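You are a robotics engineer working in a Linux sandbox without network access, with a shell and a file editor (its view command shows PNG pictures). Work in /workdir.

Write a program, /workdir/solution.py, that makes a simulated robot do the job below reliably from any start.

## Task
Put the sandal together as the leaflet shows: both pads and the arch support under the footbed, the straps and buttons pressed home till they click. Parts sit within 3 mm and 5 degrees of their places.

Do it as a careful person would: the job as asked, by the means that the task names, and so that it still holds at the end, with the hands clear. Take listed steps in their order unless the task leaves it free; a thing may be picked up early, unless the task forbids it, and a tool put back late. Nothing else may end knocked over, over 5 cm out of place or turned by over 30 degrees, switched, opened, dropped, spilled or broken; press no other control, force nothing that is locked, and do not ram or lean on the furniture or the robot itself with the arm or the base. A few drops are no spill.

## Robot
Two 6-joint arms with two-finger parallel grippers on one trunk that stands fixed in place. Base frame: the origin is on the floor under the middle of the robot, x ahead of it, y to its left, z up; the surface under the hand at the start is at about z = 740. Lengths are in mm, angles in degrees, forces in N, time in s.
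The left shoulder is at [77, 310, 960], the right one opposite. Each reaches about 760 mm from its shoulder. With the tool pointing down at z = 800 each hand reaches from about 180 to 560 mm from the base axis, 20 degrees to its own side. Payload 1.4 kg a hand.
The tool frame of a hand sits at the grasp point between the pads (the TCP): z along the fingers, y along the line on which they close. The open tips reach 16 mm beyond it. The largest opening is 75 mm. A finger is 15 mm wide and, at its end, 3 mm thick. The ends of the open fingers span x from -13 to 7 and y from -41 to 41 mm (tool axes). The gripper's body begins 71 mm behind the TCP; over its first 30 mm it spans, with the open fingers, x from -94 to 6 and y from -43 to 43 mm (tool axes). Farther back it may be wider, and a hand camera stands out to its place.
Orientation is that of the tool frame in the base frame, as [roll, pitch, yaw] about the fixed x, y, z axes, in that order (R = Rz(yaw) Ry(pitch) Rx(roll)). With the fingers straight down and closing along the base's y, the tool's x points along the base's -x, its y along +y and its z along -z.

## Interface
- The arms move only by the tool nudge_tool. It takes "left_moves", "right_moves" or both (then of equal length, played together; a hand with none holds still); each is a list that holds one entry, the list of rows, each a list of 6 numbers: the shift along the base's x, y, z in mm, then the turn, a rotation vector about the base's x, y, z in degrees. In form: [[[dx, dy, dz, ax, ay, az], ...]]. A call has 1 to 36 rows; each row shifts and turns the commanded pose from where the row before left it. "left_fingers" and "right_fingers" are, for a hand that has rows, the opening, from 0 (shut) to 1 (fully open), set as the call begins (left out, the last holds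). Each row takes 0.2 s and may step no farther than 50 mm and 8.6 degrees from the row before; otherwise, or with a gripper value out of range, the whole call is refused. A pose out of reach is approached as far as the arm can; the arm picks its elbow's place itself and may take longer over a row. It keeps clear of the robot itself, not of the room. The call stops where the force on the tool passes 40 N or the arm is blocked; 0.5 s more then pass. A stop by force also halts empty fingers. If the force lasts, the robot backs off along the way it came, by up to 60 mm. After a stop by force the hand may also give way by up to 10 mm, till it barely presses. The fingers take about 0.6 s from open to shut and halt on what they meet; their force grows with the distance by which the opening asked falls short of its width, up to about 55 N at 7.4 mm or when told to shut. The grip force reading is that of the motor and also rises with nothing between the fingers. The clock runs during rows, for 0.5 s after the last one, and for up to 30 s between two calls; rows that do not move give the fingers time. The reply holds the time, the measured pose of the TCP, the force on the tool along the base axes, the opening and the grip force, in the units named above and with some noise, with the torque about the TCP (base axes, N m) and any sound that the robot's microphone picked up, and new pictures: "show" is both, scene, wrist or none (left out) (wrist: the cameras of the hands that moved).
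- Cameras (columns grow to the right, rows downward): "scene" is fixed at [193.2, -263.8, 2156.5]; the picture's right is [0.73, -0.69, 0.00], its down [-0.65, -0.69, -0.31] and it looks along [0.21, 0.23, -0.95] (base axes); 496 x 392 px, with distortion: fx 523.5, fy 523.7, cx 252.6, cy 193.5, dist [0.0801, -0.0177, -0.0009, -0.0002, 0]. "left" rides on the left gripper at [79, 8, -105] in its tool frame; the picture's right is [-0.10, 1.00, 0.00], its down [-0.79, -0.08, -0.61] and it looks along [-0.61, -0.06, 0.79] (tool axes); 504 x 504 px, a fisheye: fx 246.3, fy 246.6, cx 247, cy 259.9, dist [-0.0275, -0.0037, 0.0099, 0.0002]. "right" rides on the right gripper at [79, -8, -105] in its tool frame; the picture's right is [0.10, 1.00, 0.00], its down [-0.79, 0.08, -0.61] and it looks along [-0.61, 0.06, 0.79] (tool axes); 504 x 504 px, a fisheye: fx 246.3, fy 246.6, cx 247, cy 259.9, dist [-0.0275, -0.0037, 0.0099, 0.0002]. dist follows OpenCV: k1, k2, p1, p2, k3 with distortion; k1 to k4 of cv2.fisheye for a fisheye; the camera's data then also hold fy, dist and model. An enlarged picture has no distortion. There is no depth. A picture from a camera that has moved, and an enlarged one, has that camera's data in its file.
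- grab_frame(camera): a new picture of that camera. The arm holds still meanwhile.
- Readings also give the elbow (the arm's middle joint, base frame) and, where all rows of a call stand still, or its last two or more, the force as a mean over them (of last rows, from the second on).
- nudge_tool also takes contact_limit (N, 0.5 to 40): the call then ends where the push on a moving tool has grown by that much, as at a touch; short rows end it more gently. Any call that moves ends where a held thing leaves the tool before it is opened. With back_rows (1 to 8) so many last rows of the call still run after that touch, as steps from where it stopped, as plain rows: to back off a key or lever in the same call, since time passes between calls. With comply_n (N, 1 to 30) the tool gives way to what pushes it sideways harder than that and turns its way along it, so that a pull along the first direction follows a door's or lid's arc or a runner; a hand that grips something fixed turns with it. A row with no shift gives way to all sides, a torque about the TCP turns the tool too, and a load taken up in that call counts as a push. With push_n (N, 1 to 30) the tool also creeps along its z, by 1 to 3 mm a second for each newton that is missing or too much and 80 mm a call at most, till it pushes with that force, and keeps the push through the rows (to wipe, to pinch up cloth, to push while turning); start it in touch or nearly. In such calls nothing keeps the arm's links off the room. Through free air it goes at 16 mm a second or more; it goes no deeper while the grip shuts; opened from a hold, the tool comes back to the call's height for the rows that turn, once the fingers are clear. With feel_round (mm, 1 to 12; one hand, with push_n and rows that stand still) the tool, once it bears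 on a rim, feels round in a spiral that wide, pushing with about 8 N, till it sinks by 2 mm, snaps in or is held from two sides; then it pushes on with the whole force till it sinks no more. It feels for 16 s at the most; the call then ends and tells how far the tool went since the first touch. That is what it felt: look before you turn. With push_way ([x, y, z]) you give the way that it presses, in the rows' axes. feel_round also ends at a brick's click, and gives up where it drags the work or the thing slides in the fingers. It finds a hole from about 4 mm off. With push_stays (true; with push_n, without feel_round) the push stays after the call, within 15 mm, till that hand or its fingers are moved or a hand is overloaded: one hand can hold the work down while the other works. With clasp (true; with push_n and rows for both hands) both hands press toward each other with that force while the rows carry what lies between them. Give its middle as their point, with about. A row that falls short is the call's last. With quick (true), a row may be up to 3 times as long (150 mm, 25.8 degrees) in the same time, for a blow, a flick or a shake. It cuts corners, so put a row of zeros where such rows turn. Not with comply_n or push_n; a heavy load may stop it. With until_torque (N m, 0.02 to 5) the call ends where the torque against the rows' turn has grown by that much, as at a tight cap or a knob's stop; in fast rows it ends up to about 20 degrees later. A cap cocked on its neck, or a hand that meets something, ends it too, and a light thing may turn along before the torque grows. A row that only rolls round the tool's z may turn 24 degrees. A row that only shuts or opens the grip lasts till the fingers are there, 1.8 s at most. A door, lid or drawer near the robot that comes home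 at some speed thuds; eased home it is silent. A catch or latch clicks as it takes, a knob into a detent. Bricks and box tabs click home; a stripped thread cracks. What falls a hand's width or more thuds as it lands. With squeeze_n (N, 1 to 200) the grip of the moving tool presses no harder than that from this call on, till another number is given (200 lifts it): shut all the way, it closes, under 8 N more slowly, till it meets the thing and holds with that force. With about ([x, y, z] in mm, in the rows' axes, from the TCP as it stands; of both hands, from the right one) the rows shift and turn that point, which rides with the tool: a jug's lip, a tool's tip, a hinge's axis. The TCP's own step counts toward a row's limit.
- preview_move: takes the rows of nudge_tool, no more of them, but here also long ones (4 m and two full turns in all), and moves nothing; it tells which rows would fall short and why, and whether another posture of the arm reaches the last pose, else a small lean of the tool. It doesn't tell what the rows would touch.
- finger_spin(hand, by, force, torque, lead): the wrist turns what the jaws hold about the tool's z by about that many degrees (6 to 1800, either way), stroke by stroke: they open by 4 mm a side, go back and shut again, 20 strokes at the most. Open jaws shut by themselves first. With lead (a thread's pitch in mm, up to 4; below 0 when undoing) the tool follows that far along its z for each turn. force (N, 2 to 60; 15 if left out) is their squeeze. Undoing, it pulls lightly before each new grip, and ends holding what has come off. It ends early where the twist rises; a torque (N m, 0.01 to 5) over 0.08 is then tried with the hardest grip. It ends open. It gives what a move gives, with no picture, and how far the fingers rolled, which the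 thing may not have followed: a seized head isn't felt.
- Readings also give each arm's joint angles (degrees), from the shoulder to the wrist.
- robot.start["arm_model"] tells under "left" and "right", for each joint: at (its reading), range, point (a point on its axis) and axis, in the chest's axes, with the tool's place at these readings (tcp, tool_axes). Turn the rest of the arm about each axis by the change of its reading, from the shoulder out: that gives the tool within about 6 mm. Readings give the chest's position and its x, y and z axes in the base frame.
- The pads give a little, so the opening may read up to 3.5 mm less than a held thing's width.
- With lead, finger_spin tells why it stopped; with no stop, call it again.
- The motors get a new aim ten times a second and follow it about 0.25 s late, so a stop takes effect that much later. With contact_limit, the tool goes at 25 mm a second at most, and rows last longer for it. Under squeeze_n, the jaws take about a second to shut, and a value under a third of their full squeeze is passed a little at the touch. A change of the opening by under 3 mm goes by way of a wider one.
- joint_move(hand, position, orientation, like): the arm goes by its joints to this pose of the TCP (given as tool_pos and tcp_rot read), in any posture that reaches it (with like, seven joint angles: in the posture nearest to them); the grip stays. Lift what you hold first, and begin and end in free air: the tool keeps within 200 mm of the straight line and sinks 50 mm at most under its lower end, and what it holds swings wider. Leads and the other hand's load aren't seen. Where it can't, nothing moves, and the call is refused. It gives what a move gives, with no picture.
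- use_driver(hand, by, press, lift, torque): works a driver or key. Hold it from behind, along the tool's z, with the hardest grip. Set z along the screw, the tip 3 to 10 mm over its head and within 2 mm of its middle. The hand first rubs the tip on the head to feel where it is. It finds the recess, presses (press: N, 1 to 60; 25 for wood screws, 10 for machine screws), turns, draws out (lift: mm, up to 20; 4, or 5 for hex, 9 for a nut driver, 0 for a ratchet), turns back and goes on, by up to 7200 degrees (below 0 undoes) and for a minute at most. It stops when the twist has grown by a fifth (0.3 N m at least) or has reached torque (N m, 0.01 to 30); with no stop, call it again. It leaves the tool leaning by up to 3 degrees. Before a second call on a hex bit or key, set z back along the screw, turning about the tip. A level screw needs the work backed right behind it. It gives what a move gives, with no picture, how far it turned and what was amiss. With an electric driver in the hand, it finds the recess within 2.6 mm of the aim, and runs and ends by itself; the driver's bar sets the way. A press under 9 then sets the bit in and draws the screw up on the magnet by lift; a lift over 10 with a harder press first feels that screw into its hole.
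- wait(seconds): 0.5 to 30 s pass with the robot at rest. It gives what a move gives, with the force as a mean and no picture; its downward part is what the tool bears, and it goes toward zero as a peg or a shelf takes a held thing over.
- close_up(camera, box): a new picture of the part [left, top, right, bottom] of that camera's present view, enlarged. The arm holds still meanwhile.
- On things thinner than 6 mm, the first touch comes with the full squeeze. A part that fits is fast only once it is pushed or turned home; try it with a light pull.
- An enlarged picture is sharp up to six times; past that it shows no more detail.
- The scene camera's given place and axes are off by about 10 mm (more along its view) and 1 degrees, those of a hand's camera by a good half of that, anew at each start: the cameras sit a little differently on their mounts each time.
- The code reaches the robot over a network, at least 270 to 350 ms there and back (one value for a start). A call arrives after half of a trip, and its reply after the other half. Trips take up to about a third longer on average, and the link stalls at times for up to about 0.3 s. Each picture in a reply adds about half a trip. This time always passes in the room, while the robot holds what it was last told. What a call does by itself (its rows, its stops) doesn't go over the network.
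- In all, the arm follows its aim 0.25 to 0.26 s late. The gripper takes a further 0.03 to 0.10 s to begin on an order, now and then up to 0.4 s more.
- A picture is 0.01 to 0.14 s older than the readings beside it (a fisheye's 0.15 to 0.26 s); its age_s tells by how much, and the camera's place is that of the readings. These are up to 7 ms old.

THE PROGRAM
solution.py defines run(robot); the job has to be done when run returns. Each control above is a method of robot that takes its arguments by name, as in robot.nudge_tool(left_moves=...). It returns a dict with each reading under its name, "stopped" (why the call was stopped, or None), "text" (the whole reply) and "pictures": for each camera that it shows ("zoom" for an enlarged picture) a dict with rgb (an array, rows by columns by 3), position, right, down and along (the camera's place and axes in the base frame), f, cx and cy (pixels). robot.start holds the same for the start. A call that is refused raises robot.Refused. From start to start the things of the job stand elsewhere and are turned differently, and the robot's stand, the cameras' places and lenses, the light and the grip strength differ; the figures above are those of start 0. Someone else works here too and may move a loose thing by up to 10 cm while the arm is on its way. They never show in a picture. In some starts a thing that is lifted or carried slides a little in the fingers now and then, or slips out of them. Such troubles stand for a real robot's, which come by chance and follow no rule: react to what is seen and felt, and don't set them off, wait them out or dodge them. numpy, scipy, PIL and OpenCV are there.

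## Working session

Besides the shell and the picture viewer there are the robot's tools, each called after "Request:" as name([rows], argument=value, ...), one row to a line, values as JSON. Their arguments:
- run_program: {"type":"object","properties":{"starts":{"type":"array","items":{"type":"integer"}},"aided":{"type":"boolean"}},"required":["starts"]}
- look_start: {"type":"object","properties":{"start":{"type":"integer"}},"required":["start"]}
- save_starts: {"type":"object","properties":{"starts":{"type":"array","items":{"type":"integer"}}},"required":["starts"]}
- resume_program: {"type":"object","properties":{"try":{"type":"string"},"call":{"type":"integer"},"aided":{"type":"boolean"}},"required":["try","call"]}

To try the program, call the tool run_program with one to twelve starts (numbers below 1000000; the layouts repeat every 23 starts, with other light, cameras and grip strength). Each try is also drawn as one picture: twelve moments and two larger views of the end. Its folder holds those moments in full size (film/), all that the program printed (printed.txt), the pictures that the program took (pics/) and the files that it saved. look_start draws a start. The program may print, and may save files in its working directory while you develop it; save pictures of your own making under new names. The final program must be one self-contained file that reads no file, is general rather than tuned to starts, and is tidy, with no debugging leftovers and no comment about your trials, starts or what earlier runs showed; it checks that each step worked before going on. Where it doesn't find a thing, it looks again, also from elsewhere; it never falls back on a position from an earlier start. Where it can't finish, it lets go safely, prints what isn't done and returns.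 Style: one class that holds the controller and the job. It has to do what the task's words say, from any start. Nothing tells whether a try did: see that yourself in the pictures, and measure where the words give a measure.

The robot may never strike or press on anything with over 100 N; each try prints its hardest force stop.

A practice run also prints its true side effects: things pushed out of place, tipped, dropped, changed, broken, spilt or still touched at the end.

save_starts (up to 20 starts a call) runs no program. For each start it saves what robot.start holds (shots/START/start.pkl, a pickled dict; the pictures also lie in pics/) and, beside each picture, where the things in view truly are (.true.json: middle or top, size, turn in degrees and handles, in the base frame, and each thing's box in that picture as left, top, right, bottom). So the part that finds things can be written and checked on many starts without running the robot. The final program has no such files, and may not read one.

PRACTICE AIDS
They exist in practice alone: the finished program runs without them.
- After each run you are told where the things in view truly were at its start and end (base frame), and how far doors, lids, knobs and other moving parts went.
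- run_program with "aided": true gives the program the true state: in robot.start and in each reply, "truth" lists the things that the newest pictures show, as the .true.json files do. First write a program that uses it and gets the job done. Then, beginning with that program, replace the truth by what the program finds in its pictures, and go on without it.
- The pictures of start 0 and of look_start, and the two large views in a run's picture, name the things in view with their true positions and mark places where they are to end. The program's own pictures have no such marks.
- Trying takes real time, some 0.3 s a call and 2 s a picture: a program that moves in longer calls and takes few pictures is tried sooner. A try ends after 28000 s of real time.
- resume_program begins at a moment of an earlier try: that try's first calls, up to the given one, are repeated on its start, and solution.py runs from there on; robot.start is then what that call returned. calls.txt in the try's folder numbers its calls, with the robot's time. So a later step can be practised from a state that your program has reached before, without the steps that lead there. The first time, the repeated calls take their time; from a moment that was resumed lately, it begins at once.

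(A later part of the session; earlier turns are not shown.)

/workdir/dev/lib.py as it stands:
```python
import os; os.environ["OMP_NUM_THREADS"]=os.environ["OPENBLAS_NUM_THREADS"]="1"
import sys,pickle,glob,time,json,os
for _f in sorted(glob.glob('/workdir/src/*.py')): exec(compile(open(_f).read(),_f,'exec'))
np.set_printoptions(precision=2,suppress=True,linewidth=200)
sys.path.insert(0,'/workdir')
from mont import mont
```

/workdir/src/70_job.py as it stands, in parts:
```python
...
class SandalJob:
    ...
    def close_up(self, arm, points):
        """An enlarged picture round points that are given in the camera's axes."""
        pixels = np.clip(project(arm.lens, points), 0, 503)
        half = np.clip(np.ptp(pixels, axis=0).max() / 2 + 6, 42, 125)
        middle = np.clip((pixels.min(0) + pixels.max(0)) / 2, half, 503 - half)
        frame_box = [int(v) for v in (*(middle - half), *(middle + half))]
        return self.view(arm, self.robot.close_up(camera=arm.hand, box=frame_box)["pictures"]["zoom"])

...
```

```bash
cd /workdir; sed -n 560,732p src/70_job.py
```

```text
            costs[way, fold] += 3 * np.exp(-np.square((tools - tool)[:, :3, :3]).sum((1, 2)) / 0.3)
        return costs

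    def prospects(self, part, goals, costs, seating, reserved=None):
        """Where a held part may go, what the rest of its way costs from there, and so from each grip of each hand."""
        stops = self.stopovers(part, reserved)
        slants, ends = slanted(part, stops)
        places = np.concatenate([goals, stops, slants])
        rooms = [self.room(arm, [part]) for arm in self.arms]
        efforts = np.stack([self.efforts(part, places, arm, part.grips, part.widths + LEEWAY, room).min(-1) for arm, room in zip(self.arms, rooms)], 1)
        at_goals, at_stops = efforts[:len(goals)], efforts[len(goals):]
        onward = (at_goals + costs[:, None, None]).min(0, initial=np.inf) + seating
        for _ in range(4):
            rest = (at_stops[:len(stops)] + onward).min((1, 2)) + REGRIP
            rest = np.r_[rest, rest[ends] + 3]
            onward = np.minimum(onward, (at_stops + rest[:, None, None]).min(0, initial=np.inf))
        picks = np.array([self.picking(part, arm, room) for arm, room in zip(self.arms, rooms)])
        return Record(places=places, rest=np.r_[costs, rest], goals=len(goals), ease=picks.min(),
                      picks=picks + onward[:, part.ways.grip, None])

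    def best_pull(self, part):
        """The cheapest way to draw a sole within reach: its cost, the hand, the hook and the sole's shift."""
        best, heights = (np.inf, None, None, None), self.heights(self.with_contents(part))
        fixed, points = self.ground(), apply(part.pose, part.skin[:400])
        underside = points[part.skin[:400, 2] < 0.5, 2].max()
        for arm in self.arms:
            room, inward = self.room(arm, [part]), unit((arm.base - part.pose)[:3, 3] * [1, 1, 0])
            usable = part.hooks.ways @ part.pose[:3, :3].T @ inward > 0.5
            hooks = part.hooks.poses[usable]
            broadside = part.pose[:3, 1] * np.sign(part.pose[:3, 1] @ inward)
            for way in [apply(about(Z, a), unit(broadside * [1, 1, 0])) * d for a in (-20, 0, 20) for d in (45, 70, 100) if len(hooks)]:
                swept = cells(points + np.linspace(0, 1, 11)[:, None, None] * way)
                bumps = [(layer[swept] > np.maximum(layer[swept][0], underside) + 4).mean() for layer in (fixed, heights)]
                end = shift(way) @ part.pose
                costs = self.efforts(part, np.array([part.pose, end]), arm, hooks, np.zeros(len(hooks)), room).sum(0)[:, 0] + part.hooks.costs[usable]
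                picks = self.efforts(part, end[None], arm, part.ways.poses, part.ways.openings, room)[0, :, 0] + part.ways.costs
                cost = costs.min() + min(picks.min(), 40) + 1000 * bumps[0] + 40 * bumps[1] ** 0.5 + norm(way) / 100
                best = min(best, (cost, arm, hooks[costs.argmin()], way), key=lambda option: option[0])
        return best

    def work_places(self):
        """Poses for the outsole, the present one first; what the steps cost at each, and how near each part lies."""
        spots = np.argwhere(self.table_top()[::12, ::12]) * 12 * CELL + MAP_CORNER
        reach = np.array([np.linalg.norm(spots - arm.base[:2, 3], axis=1) for arm in self.arms])
        spots = spots[(reach.max(0) < 680) & (reach.min(0) < 520)]
        poses = np.concatenate([self.outsole.pose[None], self.resting(self.outsole, np.c_[spots, np.zeros(len(spots))], 24, self.ground())])
        outlines = cells(apply(poses, self.outsole.skin[:300]))
        costs, distances = np.zeros(len(poses)), []
        for pose in self.dead_ends:
            costs += 4 * REGRIP * np.exp(-np.square(gap(poses, pose) / 40).sum(-1))
        for part in self.to_do():
            distance = distance_to(area(apply(part.pose, part.skin[:200])))[outlines].min(-1)
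            distance[0] = max(distance[0], 12)
            costs += np.where(distance < 12, 2 * REGRIP, 0.6 * REGRIP * np.clip(1 - distance / (40 + 40 * part.clicks), 0, 1))
            distances.append(distance)
        for part in self.to_do():
            usable = np.flatnonzero(part.seating < np.inf)[::2 if len(part.folds) < 3 else 3]
            few, grips = Record(folds=part.folds[::1 + len(part.folds) // 12]), (part.grips[usable], part.widths[usable])
            picks = np.array([self.efforts(few, part.pose[None], arm, *grips)[0].min(-1) for arm in self.arms])
            picks = np.minimum(picks - min(picks.min(), 100), REGRIP) + part.seating[usable]
            for some in np.array_split(np.flatnonzero(costs < np.inf), 1 + len(poses) // 300):
                seats = raised(poses[some] @ part.seat, part.entry)
                seating = np.stack([self.efforts(few, seats, arm, *grips).min(-1) for arm in self.arms], 1) + picks
                costs[some] += np.minimum(seating.min((1, 2)), 100)
        return poses, costs, np.array(distances).T

    # ------------------------------------------------------------ handling

    def measure_grip(self, arm, views, others=()):
        """Corrects where the held part lies in the hand, and tells whether it was found there.

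        It may have slid or swung round, or lie as in one of the other grips.
        """
        part = arm.held
        views = [make_view(view.cam, arm.mount, mask=view.mask) for view in views]
        shape = placed(inv(arm.grip), self.whole(part).shape)
        found = fit(shape, np.eye(4), views, (3, 2, 1.5, 1, 0.7), (1.5, 0.4, 1.5, 1.5, 3, 1.5))
        if found.share < 0.8:
            steps = np.random.default_rng(0).normal(size=(70, 6)) * [4, 0.5, 4, 8, 16, 8] * np.linspace(0, 1, 70)[:, None] ** 0.3
            slides = shift(PAD_MIDDLE) @ moved(np.eye(4), steps) @ shift(-PAD_MIDDLE)
            other = best_of(fit(shape, T, views, (6, 4, 3, 2, 1.5, 1, 0.7), (4, 1, 4, 6, 12, 6), 140)
                            for T in (*(inv(grip) @ arm.grip for grip in others), *slides))
            found = other if other.share > max(found.share + 0.15, 0.6) else found
        self.note("grip", part, found)
        if found.share > 0.3:
            arm.grip = inv(found.pose @ inv(arm.grip))
        return found.share > 0.3

    def check_grip(self, arm, views, others=()):
        if not self.measure_grip(arm, views, others):
            raise RuntimeError(f"the {arm.held.name} does not lie in the hand as it should")

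    def station(self, part, arm, pose, opening):
        """A place short of a pose from which the camera sees it; the hand stands aside where something is in the way."""
        aside, room = np.array([0.0, 30, 60]), self.room(arm, [part])
        stations = pose @ shift(np.outer(aside, (-1, 0, -0.3)) - APPROACH * Z)
        sight = clearance(room, np.linspace((stations @ arm.mount)[:, :3, 3], pose[:3, 3], 16)[:-4]).min(0)
        costs = self.tightness(arm, room, stations, np.full(3, opening)) + strain(self.joints_for(arm, stations))
        return stations[np.argmin(costs + aside / 6 + 30 * np.clip(1.5 - sight / 8, 0, 1))]

    def come_to(self, part, arm, tool, opening):
        """Brings the hand to the pose tool on a part; gives the part's pose as this hand saw it from near by."""
        way, station = (part.pose @ tool)[:3, 2], self.station(part, arm, part.pose @ tool, opening)
        self.travel(arm, self.joints_for(arm, shift(-5 * way) @ station), opening)
        self.close_in(arm, station, way)
        view = self.look_at(arm, surroundings(part, part.pose))
        found = fit_nearby(self.whole(part), view)
        self.note("pregrasp", part, found)
        if found.share < 0.45:
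            raise RuntimeError(f"the {part.name} is not where it was seen")
        for _ in range(2):
            self.close_in(arm, found.pose @ tool @ shift(-20 * Z), way)
        self.glide(arm, found.pose @ tool, 3.5)
        return found.pose

    def pull(self, part, arm, hook, way):
        """Draws a sole along the table with shut fingers."""
        self.come_to(part, arm, hook, 0)
        self.note("hooked", part, Record(way=way.round()))
        pushing = {"push_n": 4, "push_way": [0, 0, -1]} if part.hooks.bearing else {}
        if pushing:
            self.press(arm, 4, 6)
        end = self.tool(arm)[:3, 3] + way + 8 * unit(way)
        for _ in range(2):
            left = (end - self.tool(arm)[:3, 3]) @ unit(way)
            if left > 6:
                self.nudge(arm, np.tile(np.r_[5 * unit(way), 0, 0, 0], (round(left / 5), 1)), **pushing)
        self.start_afresh(arm)
        self.glide(arm, shift(Z * 6 - 12 * unit(way)) @ self.tool(arm))
        self.glide(arm, raised(self.tool(arm), APPROACH))
        self.put(part, shift(way) @ part.pose)
        self.survey()

    def grasp(self, part, arm, k, fold):
        """Grips a part in way number k, turned by a symmetry; gives the grip in which the fingers came to it."""
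        tool, opening, number = fold @ part.ways.poses[k], part.ways.openings[k], part.ways.grip[k]
        part.tried.append(part.pose @ tool)
        reached = inv(self.come_to(part, arm, tool, opening)) @ self.tool(arm)
        self.set_fingers(arm, 0)
        self.note("closed", part, Record(off=gap(reached, tool).round(1), opening=opening))
        if not max(part.widths[number] - 6, 1.5) < self.width(arm) < opening - 2.5:
            self.withdraw(arm, opening)
            raise RuntimeError(f"the fingers have missed the {part.name}")
        arm.held, arm.span, arm.picked_at = part, self.width(arm), self.tool(arm)
        plain = fold @ part.grips[number]
        arm.grip = plain @ shift(apply(inv(plain) @ reached, PAD_MIDDLE) * [1, 0, 1] - PAD_MIDDLE)
        return reached

    def lift(self, arm, reached):
        """Lifts the gripped part, which may or may not have come round as the fingers shut."""
        self.glide(arm, raised(self.tool(arm), APPROACH))
        others = [reached, moved(reached, gap(arm.grip, reached) / 2)]
        if not self.measure_grip(arm, self.look_at_hand(arm), others):
            self.travel(arm, self.lookout(arm, 0))
            self.check_grip(arm, self.look_at_hand(arm), others)

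    def look_at_hand(self, arm):
        return [self.look_at(arm, surroundings(arm.held, self.held_pose(arm)))]

    def held_pose(self, arm):
        return self.tool(arm) @ inv(arm.grip)

    def withdraw(self, arm, opening, distance=APPROACH):
        """Opens the fingers and backs away. A hand that bore on the part sinks as it opens, and first rises again."""
        arm.held, tool = None, self.tool(arm)
        self.set_fingers(arm, opening)
        self.start_afresh(arm)
        self.glide(arm, tool)
        self.glide(arm, tool @ shift(-distance * Z), 7)

    def let_go(self, arm):
        self.withdraw(arm, self.width(arm) + LEEWAY)
```

```bash
cd /workdir; cat src/30_parts.py; cat dev/sol_main.py; cat dev/build.py
```

```text
# ---------------------------------------------------------------- the parts and what stands about them

# A part's origin lies in the middle of its underside. The outsole's x axis points to the toe.
SOLE_EDGE = smooth([
    (-131.9, 0.6), (-130.5, -10.1), (-125.8, -20.3), (-116.6, -29.6), (-103.9, -35.0), (-89.0, -37.7),
    (-71.6, -38.5), (-51.9, -38.4), (-32.1, -39.1), (-22.2, -40.8), (-17.9, -45.3), (-16.2, -49.8),
    (-13.0, -52.0), (3.6, -51.9), (7.2, -50.2), (12.3, -47.4), (19.6, -48.1), (24.9, -51.2), (27.8, -56.5),
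    (30.7, -58.2), (47.2, -58.4), (50.6, -56.9), (54.1, -52.6), (61.6, -50.3), (67.8, -50.5), (71.6, -52.9),
    (75.2, -54.4), (92.4, -54.3), (94.7, -52.0), (95.6, -40.9), (100.1, -34.9), (111.3, -26.0), (122.5, -14.2),
    (129.1, -2.5), (131.1, 8.0), (129.7, 18.0), (123.8, 28.6), (112.2, 38.5), (100.9, 44.9), (96.5, 49.1),
    (94.8, 55.4), (91.8, 58.0), (75.5, 57.9), (71.8, 56.3), (67.4, 52.2), (60.1, 51.0), (54.1, 51.9),
    (50.2, 55.2), (46.6, 56.1), (29.9, 55.9), (27.3, 52.3), (27.0, 43.5), (22.7, 37.2), (16.5, 34.2),
    (11.1, 33.5), (7.0, 35.2), (3.2, 36.4), (-13.6, 36.4), (-16.1, 34.4), (-18.5, 29.9), (-23.0, 26.6),
    (-29.0, 25.7), (-41.2, 28.4), (-56.1, 31.7), (-71.0, 34.8), (-85.7, 36.3), (-99.2, 35.5), (-110.3, 32.9),
    (-119.6, 27.4), (-126.5, 19.5), (-130.5, 10.5)], 2)
CAVITY_EDGE = smooth([
    (-127.3, 0.6), (-126.1, -9.2), (-121.0, -19.4), (-110.0, -28.2), (-91.4, -33.0), (-71.6, -34.2),
    (-51.8, -34.1), (-32.1, -34.9), (-17.3, -36.2), (-0.1, -39.4), (17.2, -43.1), (34.5, -46.2), (51.7, -47.1),
    (69.0, -44.2), (86.5, -37.6), (103.6, -26.6), (118.4, -12.1), (126.9, 8.0), (119.7, 26.5), (104.6, 37.9),
    (87.4, 44.5), (70.0, 46.7), (52.6, 45.5), (35.5, 39.0), (17.9, 29.8), (0.4, 23.4), (-16.7, 20.4),
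    (-31.5, 21.7), (-51.3, 26.2), (-71.0, 30.3), (-90.7, 31.9), (-108.9, 28.6), (-119.6, 21.3), (-125.5, 11.5)], 3)
HEEL_POCKET, BALL_POCKET, ARCH_POCKET = (-89.4, 0.1), (57.2, 0.1), (-16.6, -7.9)
TOE_SLOTS, MIDDLE_SLOTS, INSTEP_SLOTS = (83.1, 1.7, 100), (39.2, -1.1, 102), (-4.7, -7.7, 76)  # x, y, span
POCKET_FLOOR, SLOT_FLOOR, CAVITY_FLOOR, RIM = 5.5, 9.0, 11.0, 19.0
BOARD_TOP, SOCKET_TOP = TABLE + 9, TABLE + 20
BRIGHT, YELLOWISH, REDDISH, BLUISH = (1 / 3, 1 / 3, 1 / 3), (0.5, 0.5, -1), (1, -0.6, -0.4), (-1, 0, 1)
WARM, GREENISH, WHITISH = (1, 0, -1), (-0.75, 1.5, -0.75), (0, 0, 1)
LEEWAY = 10.0  # by which the fingers open wider than a part
PAD_MIDDLE = np.array([1.0, 0, 10])
LEANS = np.arange(-37.5, 38, 7.5)
STEEP = np.array([-60, -52.5, -45, 45, 52.5, 60])
ALL_ROUND = np.arange(-180, 180, 7.5)
ANY_SLANT = np.c_[circle(30, n=12), np.zeros(12)]


def grips(place, leans, width, seating=lambda side, lean: (lean / 20) ** 2, sides=(0,), depth=0.0, skews=(0, 0), rise=0.0):
    """Grips that close along the y axis of the frame place and come down its z axis, leaning.

    width is the part's there, and seating gives the cost of seating the part so held. The hand may
    come askew, turned about z and x by up to skews; the part then comes round as the fingers shut.
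    Tilted about x, the hand stays higher by rise for each degree.
    """
    yaws, tilts = (np.unique(np.linspace(-limit, limit, 7)) for limit in skews)
    slants = [(raised(about(Z, yaw) @ about(X, tilt), rise * abs(tilt)), (yaw / 8) ** 2 + (tilt / (0.4 * skews[1] + 1)) ** 2)
              for yaw in yaws for tilt in tilts]
    tools = [(about(Z, side) @ about(Y, 180 - lean) @ shift(depth * Z - PAD_MIDDLE), seating(side, lean))
             for side in sides for lean in leans]
    return [Record(pose=place @ tool, width=width, seating=cost,
                   ways=[(place @ slant @ tool, skew + 4 * (skew > 1e-6)) for slant, skew in slants]) for tool, cost in tools]


def between(points, T, width):
    """Where, along the line on which they close, a part's points lie between the fingers of a hand at T."""
    x, y, z = apply(inv(T), points).T
    return y[(z < 17) & (x < 9.5) & (x > 0.86 * z - 18) & (np.abs(y) < width / 2 + 22)]


def squared(points, hold):
    """A grip on a band that bends about x, turned till the fingers lie flattest on it."""
    middle = apply(hold.pose, PAD_MIDDLE)
    poses = shift(middle) @ about(X, np.arange(-30, 31, 3.0)) @ shift(-middle) @ hold.pose
    y, T = min(((between(points, T, hold.width), T) for T in poses), key=lambda option: np.ptp(option[0]))
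    T = T @ shift(Y * (y.max() + y.min()) / 2)
    return Record(pose=T, width=np.ptp(y), seating=hold.seating, ways=[(T, (np.ptp(y) - hold.width) ** 2 / 8)])


def ways_to_grip(points, holds):
    """How a hand may come to each of the holds, centred on the part's points between its fingers and clear of all others."""
    tree, out = cKDTree(points), []
    for k, hold in enumerate(holds):
        for T, cost in hold.ways:
            y = between(points, T, hold.width)
            T, opening = T @ shift(Y * (y.max() + y.min()) / 2), min(np.ptp(y) + LEEWAY, FULL_OPENING)
            hand = np.vstack([apply(T @ shift(-Z * back), HAND + OPENS * opening) for back in (0, 6, 15)])
            if opening - np.ptp(y) > 5.5 and tree.query(hand, distance_upper_bound=5)[0].min() > 2.5:
                out.append((k, T, opening, cost + (LEEWAY - opening + np.ptp(y)) ** 2 / 4))
    return out


def hooks(right, left, height, bearing):
    """Poses of shut fingers from which they can draw a sole sideways, to its right or left; those directions; and costs.

    The tips stand at this height by the sole's centre of mass, at these values of y; bearing tells whether
    they bear down as they draw. The more the fingers slope, the sooner they ride up.
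    """
    poses, ways, costs = map(np.array, zip(*(
        (shift((3, y, 0)) @ down(side * 90 + yaw, lean) @ about(Z, roll) @ shift(-16 * Z), -side * Y, ((lean + abs(roll) / 6) / 15) ** 2)
        for side, y in ((1, right), (-1, left)) for yaw in range(-30, 31, 15) for lean in range(8, 45, 6) for roll in (-90, 0, 90))))
    return Record(poses=raised(poses, height - apply(poses, HAND)[..., 2].min(-1)), ways=ways, costs=costs, bearing=bearing)


def make_part(name, colour, shape, folds=1, holds=(), seat=(0, 0, 0), entry=0.0, rests=(), bulk=None, **more):
    """folds tells the symmetry about z, entry how far the part sinks into its seat on the outsole,
    and rests by which turns it may lie other than upright. Its top is what shows of it when it is seated.
    slants are the turns from which it falls upright (1) or onto its side (0) by itself."""
    points = skin(bulk or shape)
    middle = (points.min(0) + points.max(0)) / 2
    lying = [shift(np.r_[-apply(T, middle)[:2], -apply(T, shape.V)[:, 2].min()]) @ T for T in turn([np.zeros(3), *rests])]
    sunk = max(min(entry, RIM - seat[2]), 0)
    top = Record(**{**vars(shape), "V": np.maximum(shape.V, [-np.inf, -np.inf, sunk]),
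                    "sign": shape.sign * (shape.V[shape.edges, 2].max(1) >= sunk)})
    part = Record(name=name, colour=colour, shape=shape, top=top, skin=points, middle=middle, rests=np.array(lying),
                  radius=np.linalg.norm(points - middle, axis=1).max(), folds=about(Z, np.arange(folds) * 360 / folds),
                  seat=shift(seat), entry=entry, pose=None, clear=False, seated=False, doubted=False, missed=[], tried=[],
                  clicks="forces" in more,
                  **{"forces": (), "hooks": None, "tolerance": 1.0, "covers": (), "reversible": False, "slants": {}, **more})
    if holds:
        numbers, poses, openings, costs = map(np.array, zip(*ways_to_grip(points, holds)))
        used, numbers = np.unique(numbers, return_inverse=True)
        part.grips, part.widths, part.seating = (np.array([getattr(holds[k], key) for k in used]) for key in ("pose", "width", "seating"))
        part.ways = Record(grip=numbers, poses=poses, openings=openings, costs=costs)
    return part


def make_outsole():
    lofts = [prism(SOLE_EDGE, [(0, 0), (RIM - 1.8, 0), (RIM, 1.8)], caps=(False, False), sign=-1),
             prism(CAVITY_EDGE, [(RIM, -1.8), (RIM - 1.8, 0), (CAVITY_FLOOR, 0)], recess=True, crease=1)]
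    for edge in circle(17.6, HEEL_POCKET), circle(21.6, BALL_POCKET), oblong(67.2, 23.4, 9.6, ARCH_POCKET):
        lofts.append(prism(edge, [(CAVITY_FLOOR, 0), (POCKET_FLOOR, 0)], recess=True, crease=0))
    for x, y, span in TOE_SLOTS, MIDDLE_SLOTS, INSTEP_SLOTS:
        lofts += [prism(oblong(14.8, 4.9, 0, (x, y + side * span / 2)), [(RIM, -1.7), (RIM - 1.7, 0), (SLOT_FLOOR, 0)],
                        recess=True, crease=1) for side in (-1, 1)]
    waist = [hold for x in (-33, -40) for hold in grips(shift((x, -6, 11)) @ about(Z, -6), LEANS, 66, sides=(0, 180), skews=(6, 6))]
    return make_part("outsole", "black", solid(BRIGHT, *lofts), 1, waist, hooks=hooks(ARCH_POCKET[1], ARCH_POCKET[1], POCKET_FLOOR + 3, True),
                     bulk=joined([prism(SOLE_EDGE, [(0, 0), (CAVITY_FLOOR, 0)]), *lofts[:2]]))


def make_pad(name, colour, tint, radius, pocket):
    shape = solid(tint, prism(circle(radius), [(0, 1), (1, 0), (12.4, 0), (14, 1.2)]))
    holds = grips(shift(Z * 12.5), LEANS, 2 * radius, lambda side, lean: (lean / (14 if lean > 0 else 20)) ** 2)
    holds += grips(shift(Z * 9), STEEP, 2 * radius, lambda side, lean: 10 + (lean / 20) ** 2)
    return make_part(name, colour, shape, 24, holds, (*pocket, POCKET_FLOOR), CAVITY_FLOOR - POCKET_FLOOR, [90 * Y],
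                     tolerance=0.6, proud=3, reversible=True, slants={1: ANY_SLANT})


def make_arch():
    shape = solid(WHITISH, prism(oblong(66, 22.2, 9), [(0, 1.2), (1.2, 0), (12.5, 0), (14, 1.5)]))
    holds = grips(shift(Z * 13), LEANS, 22, skews=(27, 18))
    holds += grips(shift(Z * 12.5) @ about(Z, 90), np.r_[LEANS, STEEP], 66, lambda side, lean: 6 + (lean / 20) ** 2)
    return make_part("arch support", "white", shape, 2, holds, (*ARCH_POCKET, POCKET_FLOOR), CAVITY_FLOOR - POCKET_FLOOR, [90 * X],
                     tolerance=0.6, proud=3, reversible=True, slants={1: [30 * X, -30 * X]})


def make_footbed():
    def shows_outsole(side, lean):
        return (lean / 20) ** 2 if (lean > 10) == (side == 0) else np.inf

    shape = solid(WARM, prism(CAVITY_EDGE, [(0, 1.8), (1, 0.8), (16.4, 0.8), (18, 2.4)]))
    waist = grips(shift((-24, -7.4, 14)) @ about(Z, -4.8), LEANS, 54.2, shows_outsole, (0, 180), skews=(27, 9))
    return make_part("footbed", "tan", shape, 1, waist, (0, 0, CAVITY_FLOOR), RIM - CAVITY_FLOOR, hooks=hooks(54, -68, 4, False),
                     proud=5, covers=("heel pad", "arch support", "ball pad"))


def make_strap(name, colour, tint, slots, height, stud):
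    """A band on two tabs, whose centre line is a superellipse that reaches this height."""
    half = slots[2] / 2
    a = np.linspace(0, np.pi / 2, 300)
    line = np.vstack([(half, 10), np.c_[half * np.cos(a) ** 0.685, 15 + (height - 15) * np.sin(a) ** 0.685]])
    run = np.r_[0, np.cumsum(np.linalg.norm(np.diff(line, axis=0), axis=1))]
    line = np.column_stack([np.interp(np.linspace(0, run[-1], 13), run, column) for column in line.T])
    line = np.vstack([line, line[-2::-1] * [-1, 1]])
    normal = unit(np.gradient(line, axis=0))[:, ::-1] * [1, -1]
    normal[[0, -1]] = (1, 0), (-1, 0)
    outer = line + normal * 2.5
    inner = line - normal * (2.5 + 3.5 * np.maximum(0, 1 - np.abs(line[:, :1]) / 25))
    rings = [[(x, *p) for x, p in ((10, o), (11, o - n), (11, i + n), (10, i), (-10, i), (-11, i + n), (-11, o - n), (-10, o))]
             for o, i, n in zip(outer, inner, normal)]
    lofts = [loft(rings)] + [prism(oblong(14, 4, 0, (0, y)), [(0, 1.2), (1.2, 0), (10, 0)], caps=(True, False))
                             for y in (-half, half)]
    shape = solid(tint, *lofts)
    if stud:
        post = prism(circle(2.7, n=12), [(height + 2.5, 0), (height + 7.8, 0), (height + 9, 1.2)])
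        shape = joined([shape, solid(YELLOWISH, post)])
    holds = grips(shift(Z * (height - 1.7)) @ about(Z, 90), LEANS, 22, lambda side, lean: (lean / 12) ** 2, depth=5, skews=(27, 18))
    points = skin(shape, 2)
    for k in 2, 4, 6, 8:
        across = np.r_[0, normal[k]]
        place = frame((0, *line[k]), np.cross(across, X), across, X)
        holds += [squared(points, hold) for hold in grips(place, ALL_ROUND, 5, lambda side, lean: np.inf, (0, 180))]
    return make_part(name, colour, shape, 2, holds, (*slots[:2], SLOT_FLOOR), RIM - SLOT_FLOOR,
                     [90 * Y] if stud else [90 * Y, 180 * Y], forces=(18, 25, 30), proud=6, covers=("footbed",), crown=height + 4.5,
                     slants={0: [35 * Y, -35 * Y]})


def make_button(strap):
    shape = solid(YELLOWISH, prism(circle(10), [(12, 9), (11.5, 5.5), (10.4, 2.3), (9.4, 0.9), (8.2, 0), (0, 0)], crease=3, vagueness=1.2),
                  prism(circle(3.2, n=16), [(0, -1.1), (1.1, 0)], recess=True, crease=0, sign=2))
    holds = grips(shift(Z * 8), ALL_ROUND[np.abs(ALL_ROUND) < 50], 20, lambda side, lean: (lean / 5) ** 2 if abs(lean) < 20 else np.inf,
                  skews=(0, 18), rise=0.2)
    holds += grips(shift(Z * 4), ALL_ROUND[np.abs(ALL_ROUND) > 50], 20, lambda side, lean: np.inf)
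    return make_part(f"button of the {strap.name}", "brass", shape, 24, holds, strap.seat[:3, 3] + Z * strap.crown,
                     4.5, [90 * Y, 180 * Y], forces=(12, 18, 24), proud=3.5, covers=(strap.name,),
                     slants={1: ANY_SLANT, 0: [9 * Y, -9 * Y]})


def make_steps():
    """The parts that go into the outsole, in the order of the leaflet."""
    middle = make_strap("middle strap", "white", WHITISH, MIDDLE_SLOTS, 63.2, True)
    instep = make_strap("instep strap", "blue", BLUISH, INSTEP_SLOTS, 77.5, True)
    return [make_pad("heel pad", "orange", WARM, 17, HEEL_POCKET), make_arch(),
            make_pad("ball pad", "yellow", YELLOWISH, 21, BALL_POCKET), make_footbed(),
            make_strap("toe strap", "red", REDDISH, TOE_SLOTS, 50.1, False), middle, instep,
            make_button(middle), make_button(instep)]


def make_board():
    """The green top of a board."""
    return make_part("board", "green", solid(GREENISH, prism(oblong(277.6, 277.6), [(0, 0), (0.05, 0)])), 4)


def make_leaflet():
    """An A3 sheet that leans back from its lower edge, along x."""
    sheet = loft([[(x + back, y, z) for x, y, z in ((0, -210, 0), (0, 210, 0), (135, 210, 265), (135, -210, 265))]
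                  for back in (0, 1)])
    side = np.linspace((5, 200, 6), (75, 200, 143), 8)
    return make_part("leaflet", "white", solid(BRIGHT, sheet),
                     border=np.vstack([np.linspace(side[0] * [1, -1, 1], side[0], 40), side, side * [1, -1, 1]]))


exec(open('/workdir/dev/hook.py').read())
def run(robot):
    j=Dev(robot)
    try: j.run()
    finally: j.dump()
import glob,re,sys
s='\n\n'.join(open(f).read().strip('\n')+'\n' for f in sorted(glob.glob('/workdir/src/*.py')))
s=s.replace('    def note(self, *things):\n        pass\n\n','')
s=re.sub(r'^ *self\.note\(.*\n','',s,flags=re.M)
s=re.sub(r'\n{4,}','\n\n\n',s)
assert 'note(' not in s
compile(s,'solution','exec')
open(sys.argv[1] if len(sys.argv)>1 else '/workdir/dev/built.py','w').write(s); print(len(s.splitlines()),'lines; longest',max(map(len,s.splitlines())))
```

```bash
cd /workdir; cat dev/t_c.py; cat dev/x_pull.py; sed -n 378,396p runs/030_start306/calls.txt | cut -c1-260; ls runs/030_start306 | head; cat dev/hook.py | head -120
```

```text
exec(open('/workdir/dev/hook.py').read())
j,log=load(sys.argv[1]); lo,hi=int(sys.argv[2]),int(sys.argv[3])
for e in log:
    if e['kind']=='call' and lo<=e['call']<=hi:
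        a=e['args']; r=e['reply']
        h='left' if 'left_moves' in a or a.get('camera')=='left' else 'right'
        if e['name']!='nudge_tool': print(e['call'],e['name'],h); continue
        rows=np.array(a[h+'_moves'][0])
        j.readings=r; arm=j.arms[HANDS.index(h)]
        print(e['call'],'/'.join(e['by'][-4:-1]),h[0],len(rows),fmt(rows.sum(0),0),{k:v for k,v in a.items() if 'moves' not in k},'->',fmt(r[h+'_tool_pos'],0),'J',fmt(r[h+'_joint angles'],0),'q',fmt(j.joints(arm),0),'F',fmt(r[h+'_force'],0),'w',r[h+'_gripper_width'])
        if len(sys.argv)>4: print('    ',r['text'][:int(sys.argv[4])].replace('\n',' | '))
exec(open('/workdir/dev/hook.py').read())
def run(robot):
    _,log=load('024_start219'); st=pickle.load(open('/workdir/runs/024_start219/log.pkl','rb'))[0]
    robot.start=st; j=Dev(robot)
    i,e=next((i,e) for i,e in enumerate(log) if e['kind']=='hooked'); restore(j,e['state']); arm=next(a for a in j.arms if not a.parked)
    P=[x for x in log[:i] if x['kind']=='pregrasp'][-1]['found']['pose']; way=unit(e['found']['way']); T0=j.tool(arm)
    def show(d):
        r=robot.close_up(camera=arm.hand,box=[150,150,350,350]); T=inv(P)@j.tool(arm)
        print(d,fmt(apply(T,(0,0,16))),j.readings[arm.hand+'_force'],[(t['centre'],t['yaw'],t['tilt']) for t in r['truth'] if 'outsole' in t['name']])
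    j.glide(arm,raised(T0,8),4)
    T1=shift(apply(P,(3,-8,5.5+3+3))-apply(T0,(0,0,16)))@T0
    j.close_in(arm,raised(T1,8)); j.close_in(arm,T1); show('over')
    j.press(arm,5,6); show('pressed')
    for d in range(6):
        before=j.joints(arm); j.nudge(arm,np.tile(np.r_[way*5,0,0,0],(3,1)),push_n=5,push_way=[0,0,-1]); show(15*d+15)
378 909.7 s close_up
379 914.8 s nudge_tool
380 916.2 s nudge_tool
381 916.5 s grab_frame
382 917.0 s close_up
383 919.9 s nudge_tool
384 921.3 s nudge_tool
385 923.6 s nudge_tool
386 923.9 s grab_frame
387 924.5 s close_up
388 929.6 s nudge_tool
389 931.7 s nudge_tool
390 933.7 s nudge_tool
391 935.4 s nudge_tool
392 937.4 s nudge_tool
393 938.9 s nudge_tool
394 939.3 s grab_frame
395 939.7 s close_up
396 944.0 s nudge_tool
calls.txt
film
film.png
pics
printed.txt
solution.py
# dev harness: logs views and states
exec(open('/workdir/dev/lib.py').read())
import copy,traceback
def snap(j):
    return dict(arms=[dict(errors=a.errors,mount=a.mount,grey=a.grey,grip=a.grip,held=a.held and a.held.name,parked=a.parked,lag=a.lag,sag=a.sag,goal=a.goal,samples=a.samples,span=a.span) for a in j.arms],
      parts=[{k:v for k,v in vars(p).items() if k in('pose','seated','doubted','clear')} for p in j.parts+j.boards+[j.leaflet]],sockets=j.sockets,
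      readings={k:v for k,v in j.readings.items() if k not in('pictures','truth')})
def restore(j,s):
    for a,d in zip(j.arms,s['arms']): vars(a).update(d); a.held=next((p for p in j.parts if p.name==d['held']),None)
    for p,d in zip(j.parts+j.boards+[j.leaflet],s['parts']): vars(p).update({'clear':True,**d})
    j.sockets=s['sockets']; j.readings=s['readings']
class Spy:
    def __init__(s,robot,job): s.robot=robot; s.job=job; s.start=robot.start; s.Refused=robot.Refused; s.n=0
    def __getattr__(s,name):
        def call(**k):
            r=getattr(s.robot,name)(**k); s.n+=1
            s.job.log.append(dict(kind='call',name=name,call=s.n,args=k,by=[f.name for f in traceback.extract_stack()[-6:-1]],reply={a:b for a,b in r.items() if a!='pictures'}))
            if r.get('stopped') or r.get('heard'): say('     #%d'%s.n,r.get('stopped') or '',r.get('heard') or '')
            return r
        return call
def say(*a): print(*a,file=open('notes.txt','a'))
def fmt(v,n=1): return '['+' '.join('%.*f'%(n,x) for x in v)+']'
class Dev(SandalJob):
    def __init__(s,robot): s.log=[]; s.tag=''; s.npic=0; super().__init__(Spy(robot,s))
    def view(s,arm,cam):
        v=super().view(arm,cam); c={k:x for k,x in cam.items() if k!='rgb'}
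        s.log.append(dict(kind='view',hand=arm.hand,cam=c,n=s.npic,call=s.robot.n,state=snap(s),by=[f.name for f in traceback.extract_stack()[-6:-1]],tag=s.tag)); s.npic+=1; return v
    def note(s,kind,part,f=None):
        f=f or Record(); s.log.append(dict(kind=kind,state=snap(s),part=part.name,found={k:v for k,v in vars(f).items()},call=s.robot.n)); o=''
        arm=next((a for a in s.arms if a.held),None) or next((a for a in s.arms if not a.parked),s.arms[0])
        if kind in('locate','pregrasp'): o='d'+fmt(gap(f.pose@shift(part.middle),part.pose@shift(part.middle)))+' tilt %.0f'%angle(f.pose[:3,2],Z)
        elif kind=='grip': o=fmt(gap(f.pose,np.eye(4)))
        elif kind=='aim': o=fmt(gap(f.pose@part.seat,s.outsole.pose@part.seat))
        elif kind=='closed': o='w %.1f'%s.width(arm)
        elif kind=='work': o=fmt(f.pose[:3,3],0)
        elif 'pose' in vars(f) and arm.held: o=fmt(gap(s.tool(arm)@inv(arm.grip),f.pose))+' F'+fmt(s.readings[arm.hand+'_force'],0)
        say('#%d %s %s %s'%(s.robot.n,part.name[:4] if 'button' not in part.name else 'b'+part.name[14:17],kind,o),*('%s=%.2f'%(k,v) if isinstance(v,float) else '%s=%s'%(k,v) for k,v in vars(f).items() if k not in('pose','information','drift','hits')))
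    def dump(s): pickle.dump((s.robot.start,s.log),open('log.pkl','wb'))
def load(run):
    d=glob.glob(f'/workdir/runs/{run}')[0]; st,log=pickle.load(open(d+'/log.pkl','rb')); j=SandalJob(Record(start=st,Refused=KeyError))
    files=[f for f in sorted(glob.glob(d+'/pics/*.png'),key=lambda f:int(os.path.basename(f).split('_')[0])) if not os.path.basename(f).startswith('000_')]
    for e in log:
        if e['kind']=='view': e['file']=files[e['n']-sum(x['kind']=='view' for x in log)]
    return j,log
def getview(j,e,state=None):
    restore(j,state or e['state']); j.readings=e['state']['readings']
    return j.view(j.arms[HANDS.index(e['hand'])],dict(e['cam'],rgb=cv2.imread(e['file'])[:,:,::-1].copy()))
def bgr(v,g=1.3): return np.clip(v.cam['rgb'][:,:,::-1]*float(g),0,255).astype('uint8').copy()
def dots(a,v,P,col=(0,255,0),r=14):
    for u in project(v.cam,apply(inv(v.pose),P)):
        if np.abs(u).max()<2000: cv2.circle(a,(int(u[0]*16+.5),int(u[1]*16+.5)),r,col,-1,cv2.LINE_AA,4)
    return a
def outline(a,v,shape,T,col=(255,0,255),n=150,r=16):
    P=contour(shape,inv(v.pose)@T,v,n).P
    return dots(a,v,apply(T,P),col,r) if len(P) else a
def truth(s):
    out=[]
    for s2 in (s%23,s%23+23):
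      for f in glob.glob(f'/workdir/shots/{s2}/pics/*.true.json'):
        for t in json.load(open(f))['things']:
            if not any(u['name']==t['name'] and norm(np.subtract(u['centre'],t['centre']))<15 for u in out): out.append(t)
    return out
def gauge(j,tr):
    A=[];B=[]
    for b in j.boards:
        t=min([t for t in tr if 'board' in t['name']],key=lambda t:norm(t['centre']-b.pose[:3,3])); A.append(t['centre'][:2]+[749]); B.append(b.pose[:3,3])
    A=np.array(A);B=np.array(B); W=shift(B.mean(0))@about(Z,heading(B[1]-B[0])-heading(A[1]-A[0]))@shift(-A.mean(0))
    for t in tr: t['c']=apply(W,t['centre']); t['y']=t['yaw']+heading(W[:3,0])
    return W
def match(part,tr):
    return min([t for t in tr if part.name.split()[0] in t['name'] and 'board' not in t['name']],key=lambda t:norm(t['c']-apply(part.pose,part.middle)))
```

```bash
cd /workdir; cat > solution.py <<'EOF'
import numpy as np
def run(robot):
    s=robot.start
    def show(tag,r):
        print(tag,'keys',[k for k in r if k not in('text','pictures') and not k.startswith(('left','right','chest'))],'heard',r.get('heard'),'stopped',r.get('stopped'))
        t=r['text']; print('   ',' | '.join(l[:150] for l in t.split('\n') if not l.startswith(('left_','right_','chest')))[:500])
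        if 'left_tool_pos' in r: print('   ',r['left_tool_pos'],r['left_force'],r['left_gripper_width'],r['right_tool_pos'],r['right_force'],r['right_gripper_width'])
        if 'truth' in r: print('   ',[(t['name'],t['centre']) for t in r['truth'] if 'instep' in t['name'] or 'blue' in t['name']])
    show('start',s)
    hand='left' if s['left_gripper_width']<40 else 'right'
    show('press',robot.nudge_tool(**{hand+'_moves':[np.zeros((7,6)).tolist()]},push_n=8,push_way=[0,0,-1]))
    show('grab',robot.grab_frame(camera=hand))
    show('zoom',robot.close_up(camera=hand,box=[150,150,350,350]))
    for f in 18,25:
        show('press%d'%f,robot.nudge_tool(**{hand+'_moves':[np.zeros((6,6)).tolist()]},push_n=f,push_way=[0,0,-1]))
        show('zoom',robot.close_up(camera=hand,box=[150,150,350,350]))
EOF
```

```text
(no output)
```

Request:
resume_program(try="030_start306", call=384, aided=true)

```text
start 306: the program ran to its end; ended at 937 s after 7 calls; force stops 1, the hardest at 40 N; side effects: sa instep is still touched; picture: runs/032_start306/film.png
truly, at the start (base frame, mm): sandal outsole middle [561.0, -154.0, 749.0], turned 94.0 degrees; heel pad middle [332.0, 355.0, 747.0], turned -49.0 degrees; ball pad middle [438.0, 377.0, 747.0], turned -169.0 degrees; arch support middle [371.0, 250.0, 756.0], turned 93.0 degrees; footbed middle [474.0, 144.0, 758.0], turned -82.0 degrees; instep strap middle [357.0, -394.0, 792.0], turned 128.0 degrees; middle strap middle [402.0, -223.0, 751.0], turned -78.0 degrees; toe strap middle [388.0, -593.0, 771.0], turned -38.0 degrees; strap button middle [566.0, -503.0, 755.0], turned 155.0 degrees; strap button middle [575.0, -599.0, 755.0], turned 49.0 degrees; footbed board middle [438.0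, 158.0, 744.0], turned -90.0 degrees; strap board middle [438.0, -466.0, 750.0], turned -89.0 degrees
truly, at the end (base frame, mm): sandal outsole middle [421.0, 211.0, 774.0], turned -41.0 degrees; heel pad middle [353.0, 268.0, 768.0], turned 66.0 degrees; ball pad middle [449.0, 375.0, 747.0], turned -178.0 degrees; arch support middle [403.0, 215.0, 775.0], turned 140.0 degrees; footbed middle [483.0, 138.0, 758.0], turned -76.0 degrees; instep strap middle [433.0, -84.0, 783.0], turned -178.0 degrees; middle strap middle [343.0, 114.0, 760.0], turned 113.0 degrees; toe strap middle [521.0, -73.0, 766.0], turned -179.0 degrees; strap button middle [566.0, -503.0, 755.0], turned 155.0 degrees; strap button middle [575.0, -599.0, 755.0], turned 49.0 degrees; footbed board middle [438.0, 158.0, 744.0], turned -90.0 degrees; strap board middle [439.0, -466.0, 750.0], turned -89.0 degrees; sandal leaflet middle [797.0, -254.0, 873.0], turned -104.0 degrees
start keys ['stopped', 'time', 'stops so far', 'truth', 'arm_model'] heard None stopped None
    time: 928.7 | right joints allow a turn about the tool's z of: [180.0, -60.0] | stops so far: 1, the hardest at 40 N
    [232.1, 313.0, 1022.8] [-0.5, 1.0, -0.6] 74.7 [429.4, -74.3, 824.4] [-6.9, -5.6, -0.1] 20.7
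    [('instep strap', [432.0, -84.0, 796.0])]
press keys ['stopped', 'time', 'stops so far', 'truth'] heard None stopped None
    time: 930.9 | right joints allow a turn about the tool's z of: [180.0, -60.0] | stops so far: 1, the hardest at 40 N
    [232.1, 313.0, 1022.8] [-1.0, -0.1, -0.3] 74.7 [430.2, -74.8, 810.2] [0.7, 2.2, 11.6] 20.7
    [('instep strap', [432.0, -83.0, 783.0])]
grab keys ['stopped', 'taken', 'truth'] heard None stopped None
    taken
    [('instep strap', [432.0, -83.0, 783.0])]
zoom keys ['stopped', '2.18 times; it has an f, cx and cy of its own', 'truth'] heard None stopped None
    2.18 times; it has an f, cx and cy of its own
    [('instep strap', [432.0, -84.0, 783.0])]
press18 keys ['stopped', 'time', 'stops so far', 'truth'] heard None stopped None
    time: 934.0 | right joints allow a turn about the tool's z of: [180.0, -60.0] | stops so far: 1, the hardest at 40 N
    [232.1, 313.0, 1022.8] [0.1, -0.9, -0.1] 74.7 [430.0, -75.1, 808.5] [-6.4, -0.9, 18.5] 20.7
    [('instep strap', [432.0, -84.0, 783.0])]
zoom keys ['stopped', '2.18 times; it has an f, cx and cy of its own', 'truth'] heard None stopped None
    2.18 times; it has an f, cx and cy of its own
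    [('instep strap', [432.0, -84.0, 783.0])]
press25 keys ['stopped', 'time', 'stops so far', 'truth'] heard None stopped None
    time: 936.5 | right joints allow a turn about the tool's z of: [180.0, -60.0] | stops so far: 1, the hardest at 40 N
    [232.1, 313.0, 1022.8] [0.4, 1.6, 0.2] 74.7 [429.8, -75.7, 807.3] [-3.7, -0.2, 26.4] 20.7
    [('instep strap', [433.0, -84.0, 783.0])]
zoom keys ['stopped', '2.18 times; it has an f, cx and cy of its own', 'truth'] heard None stopped None
    2.18 times; it has an f, cx and cy of its own
    [('instep strap', [433.0, -84.0, 783.0])]
```

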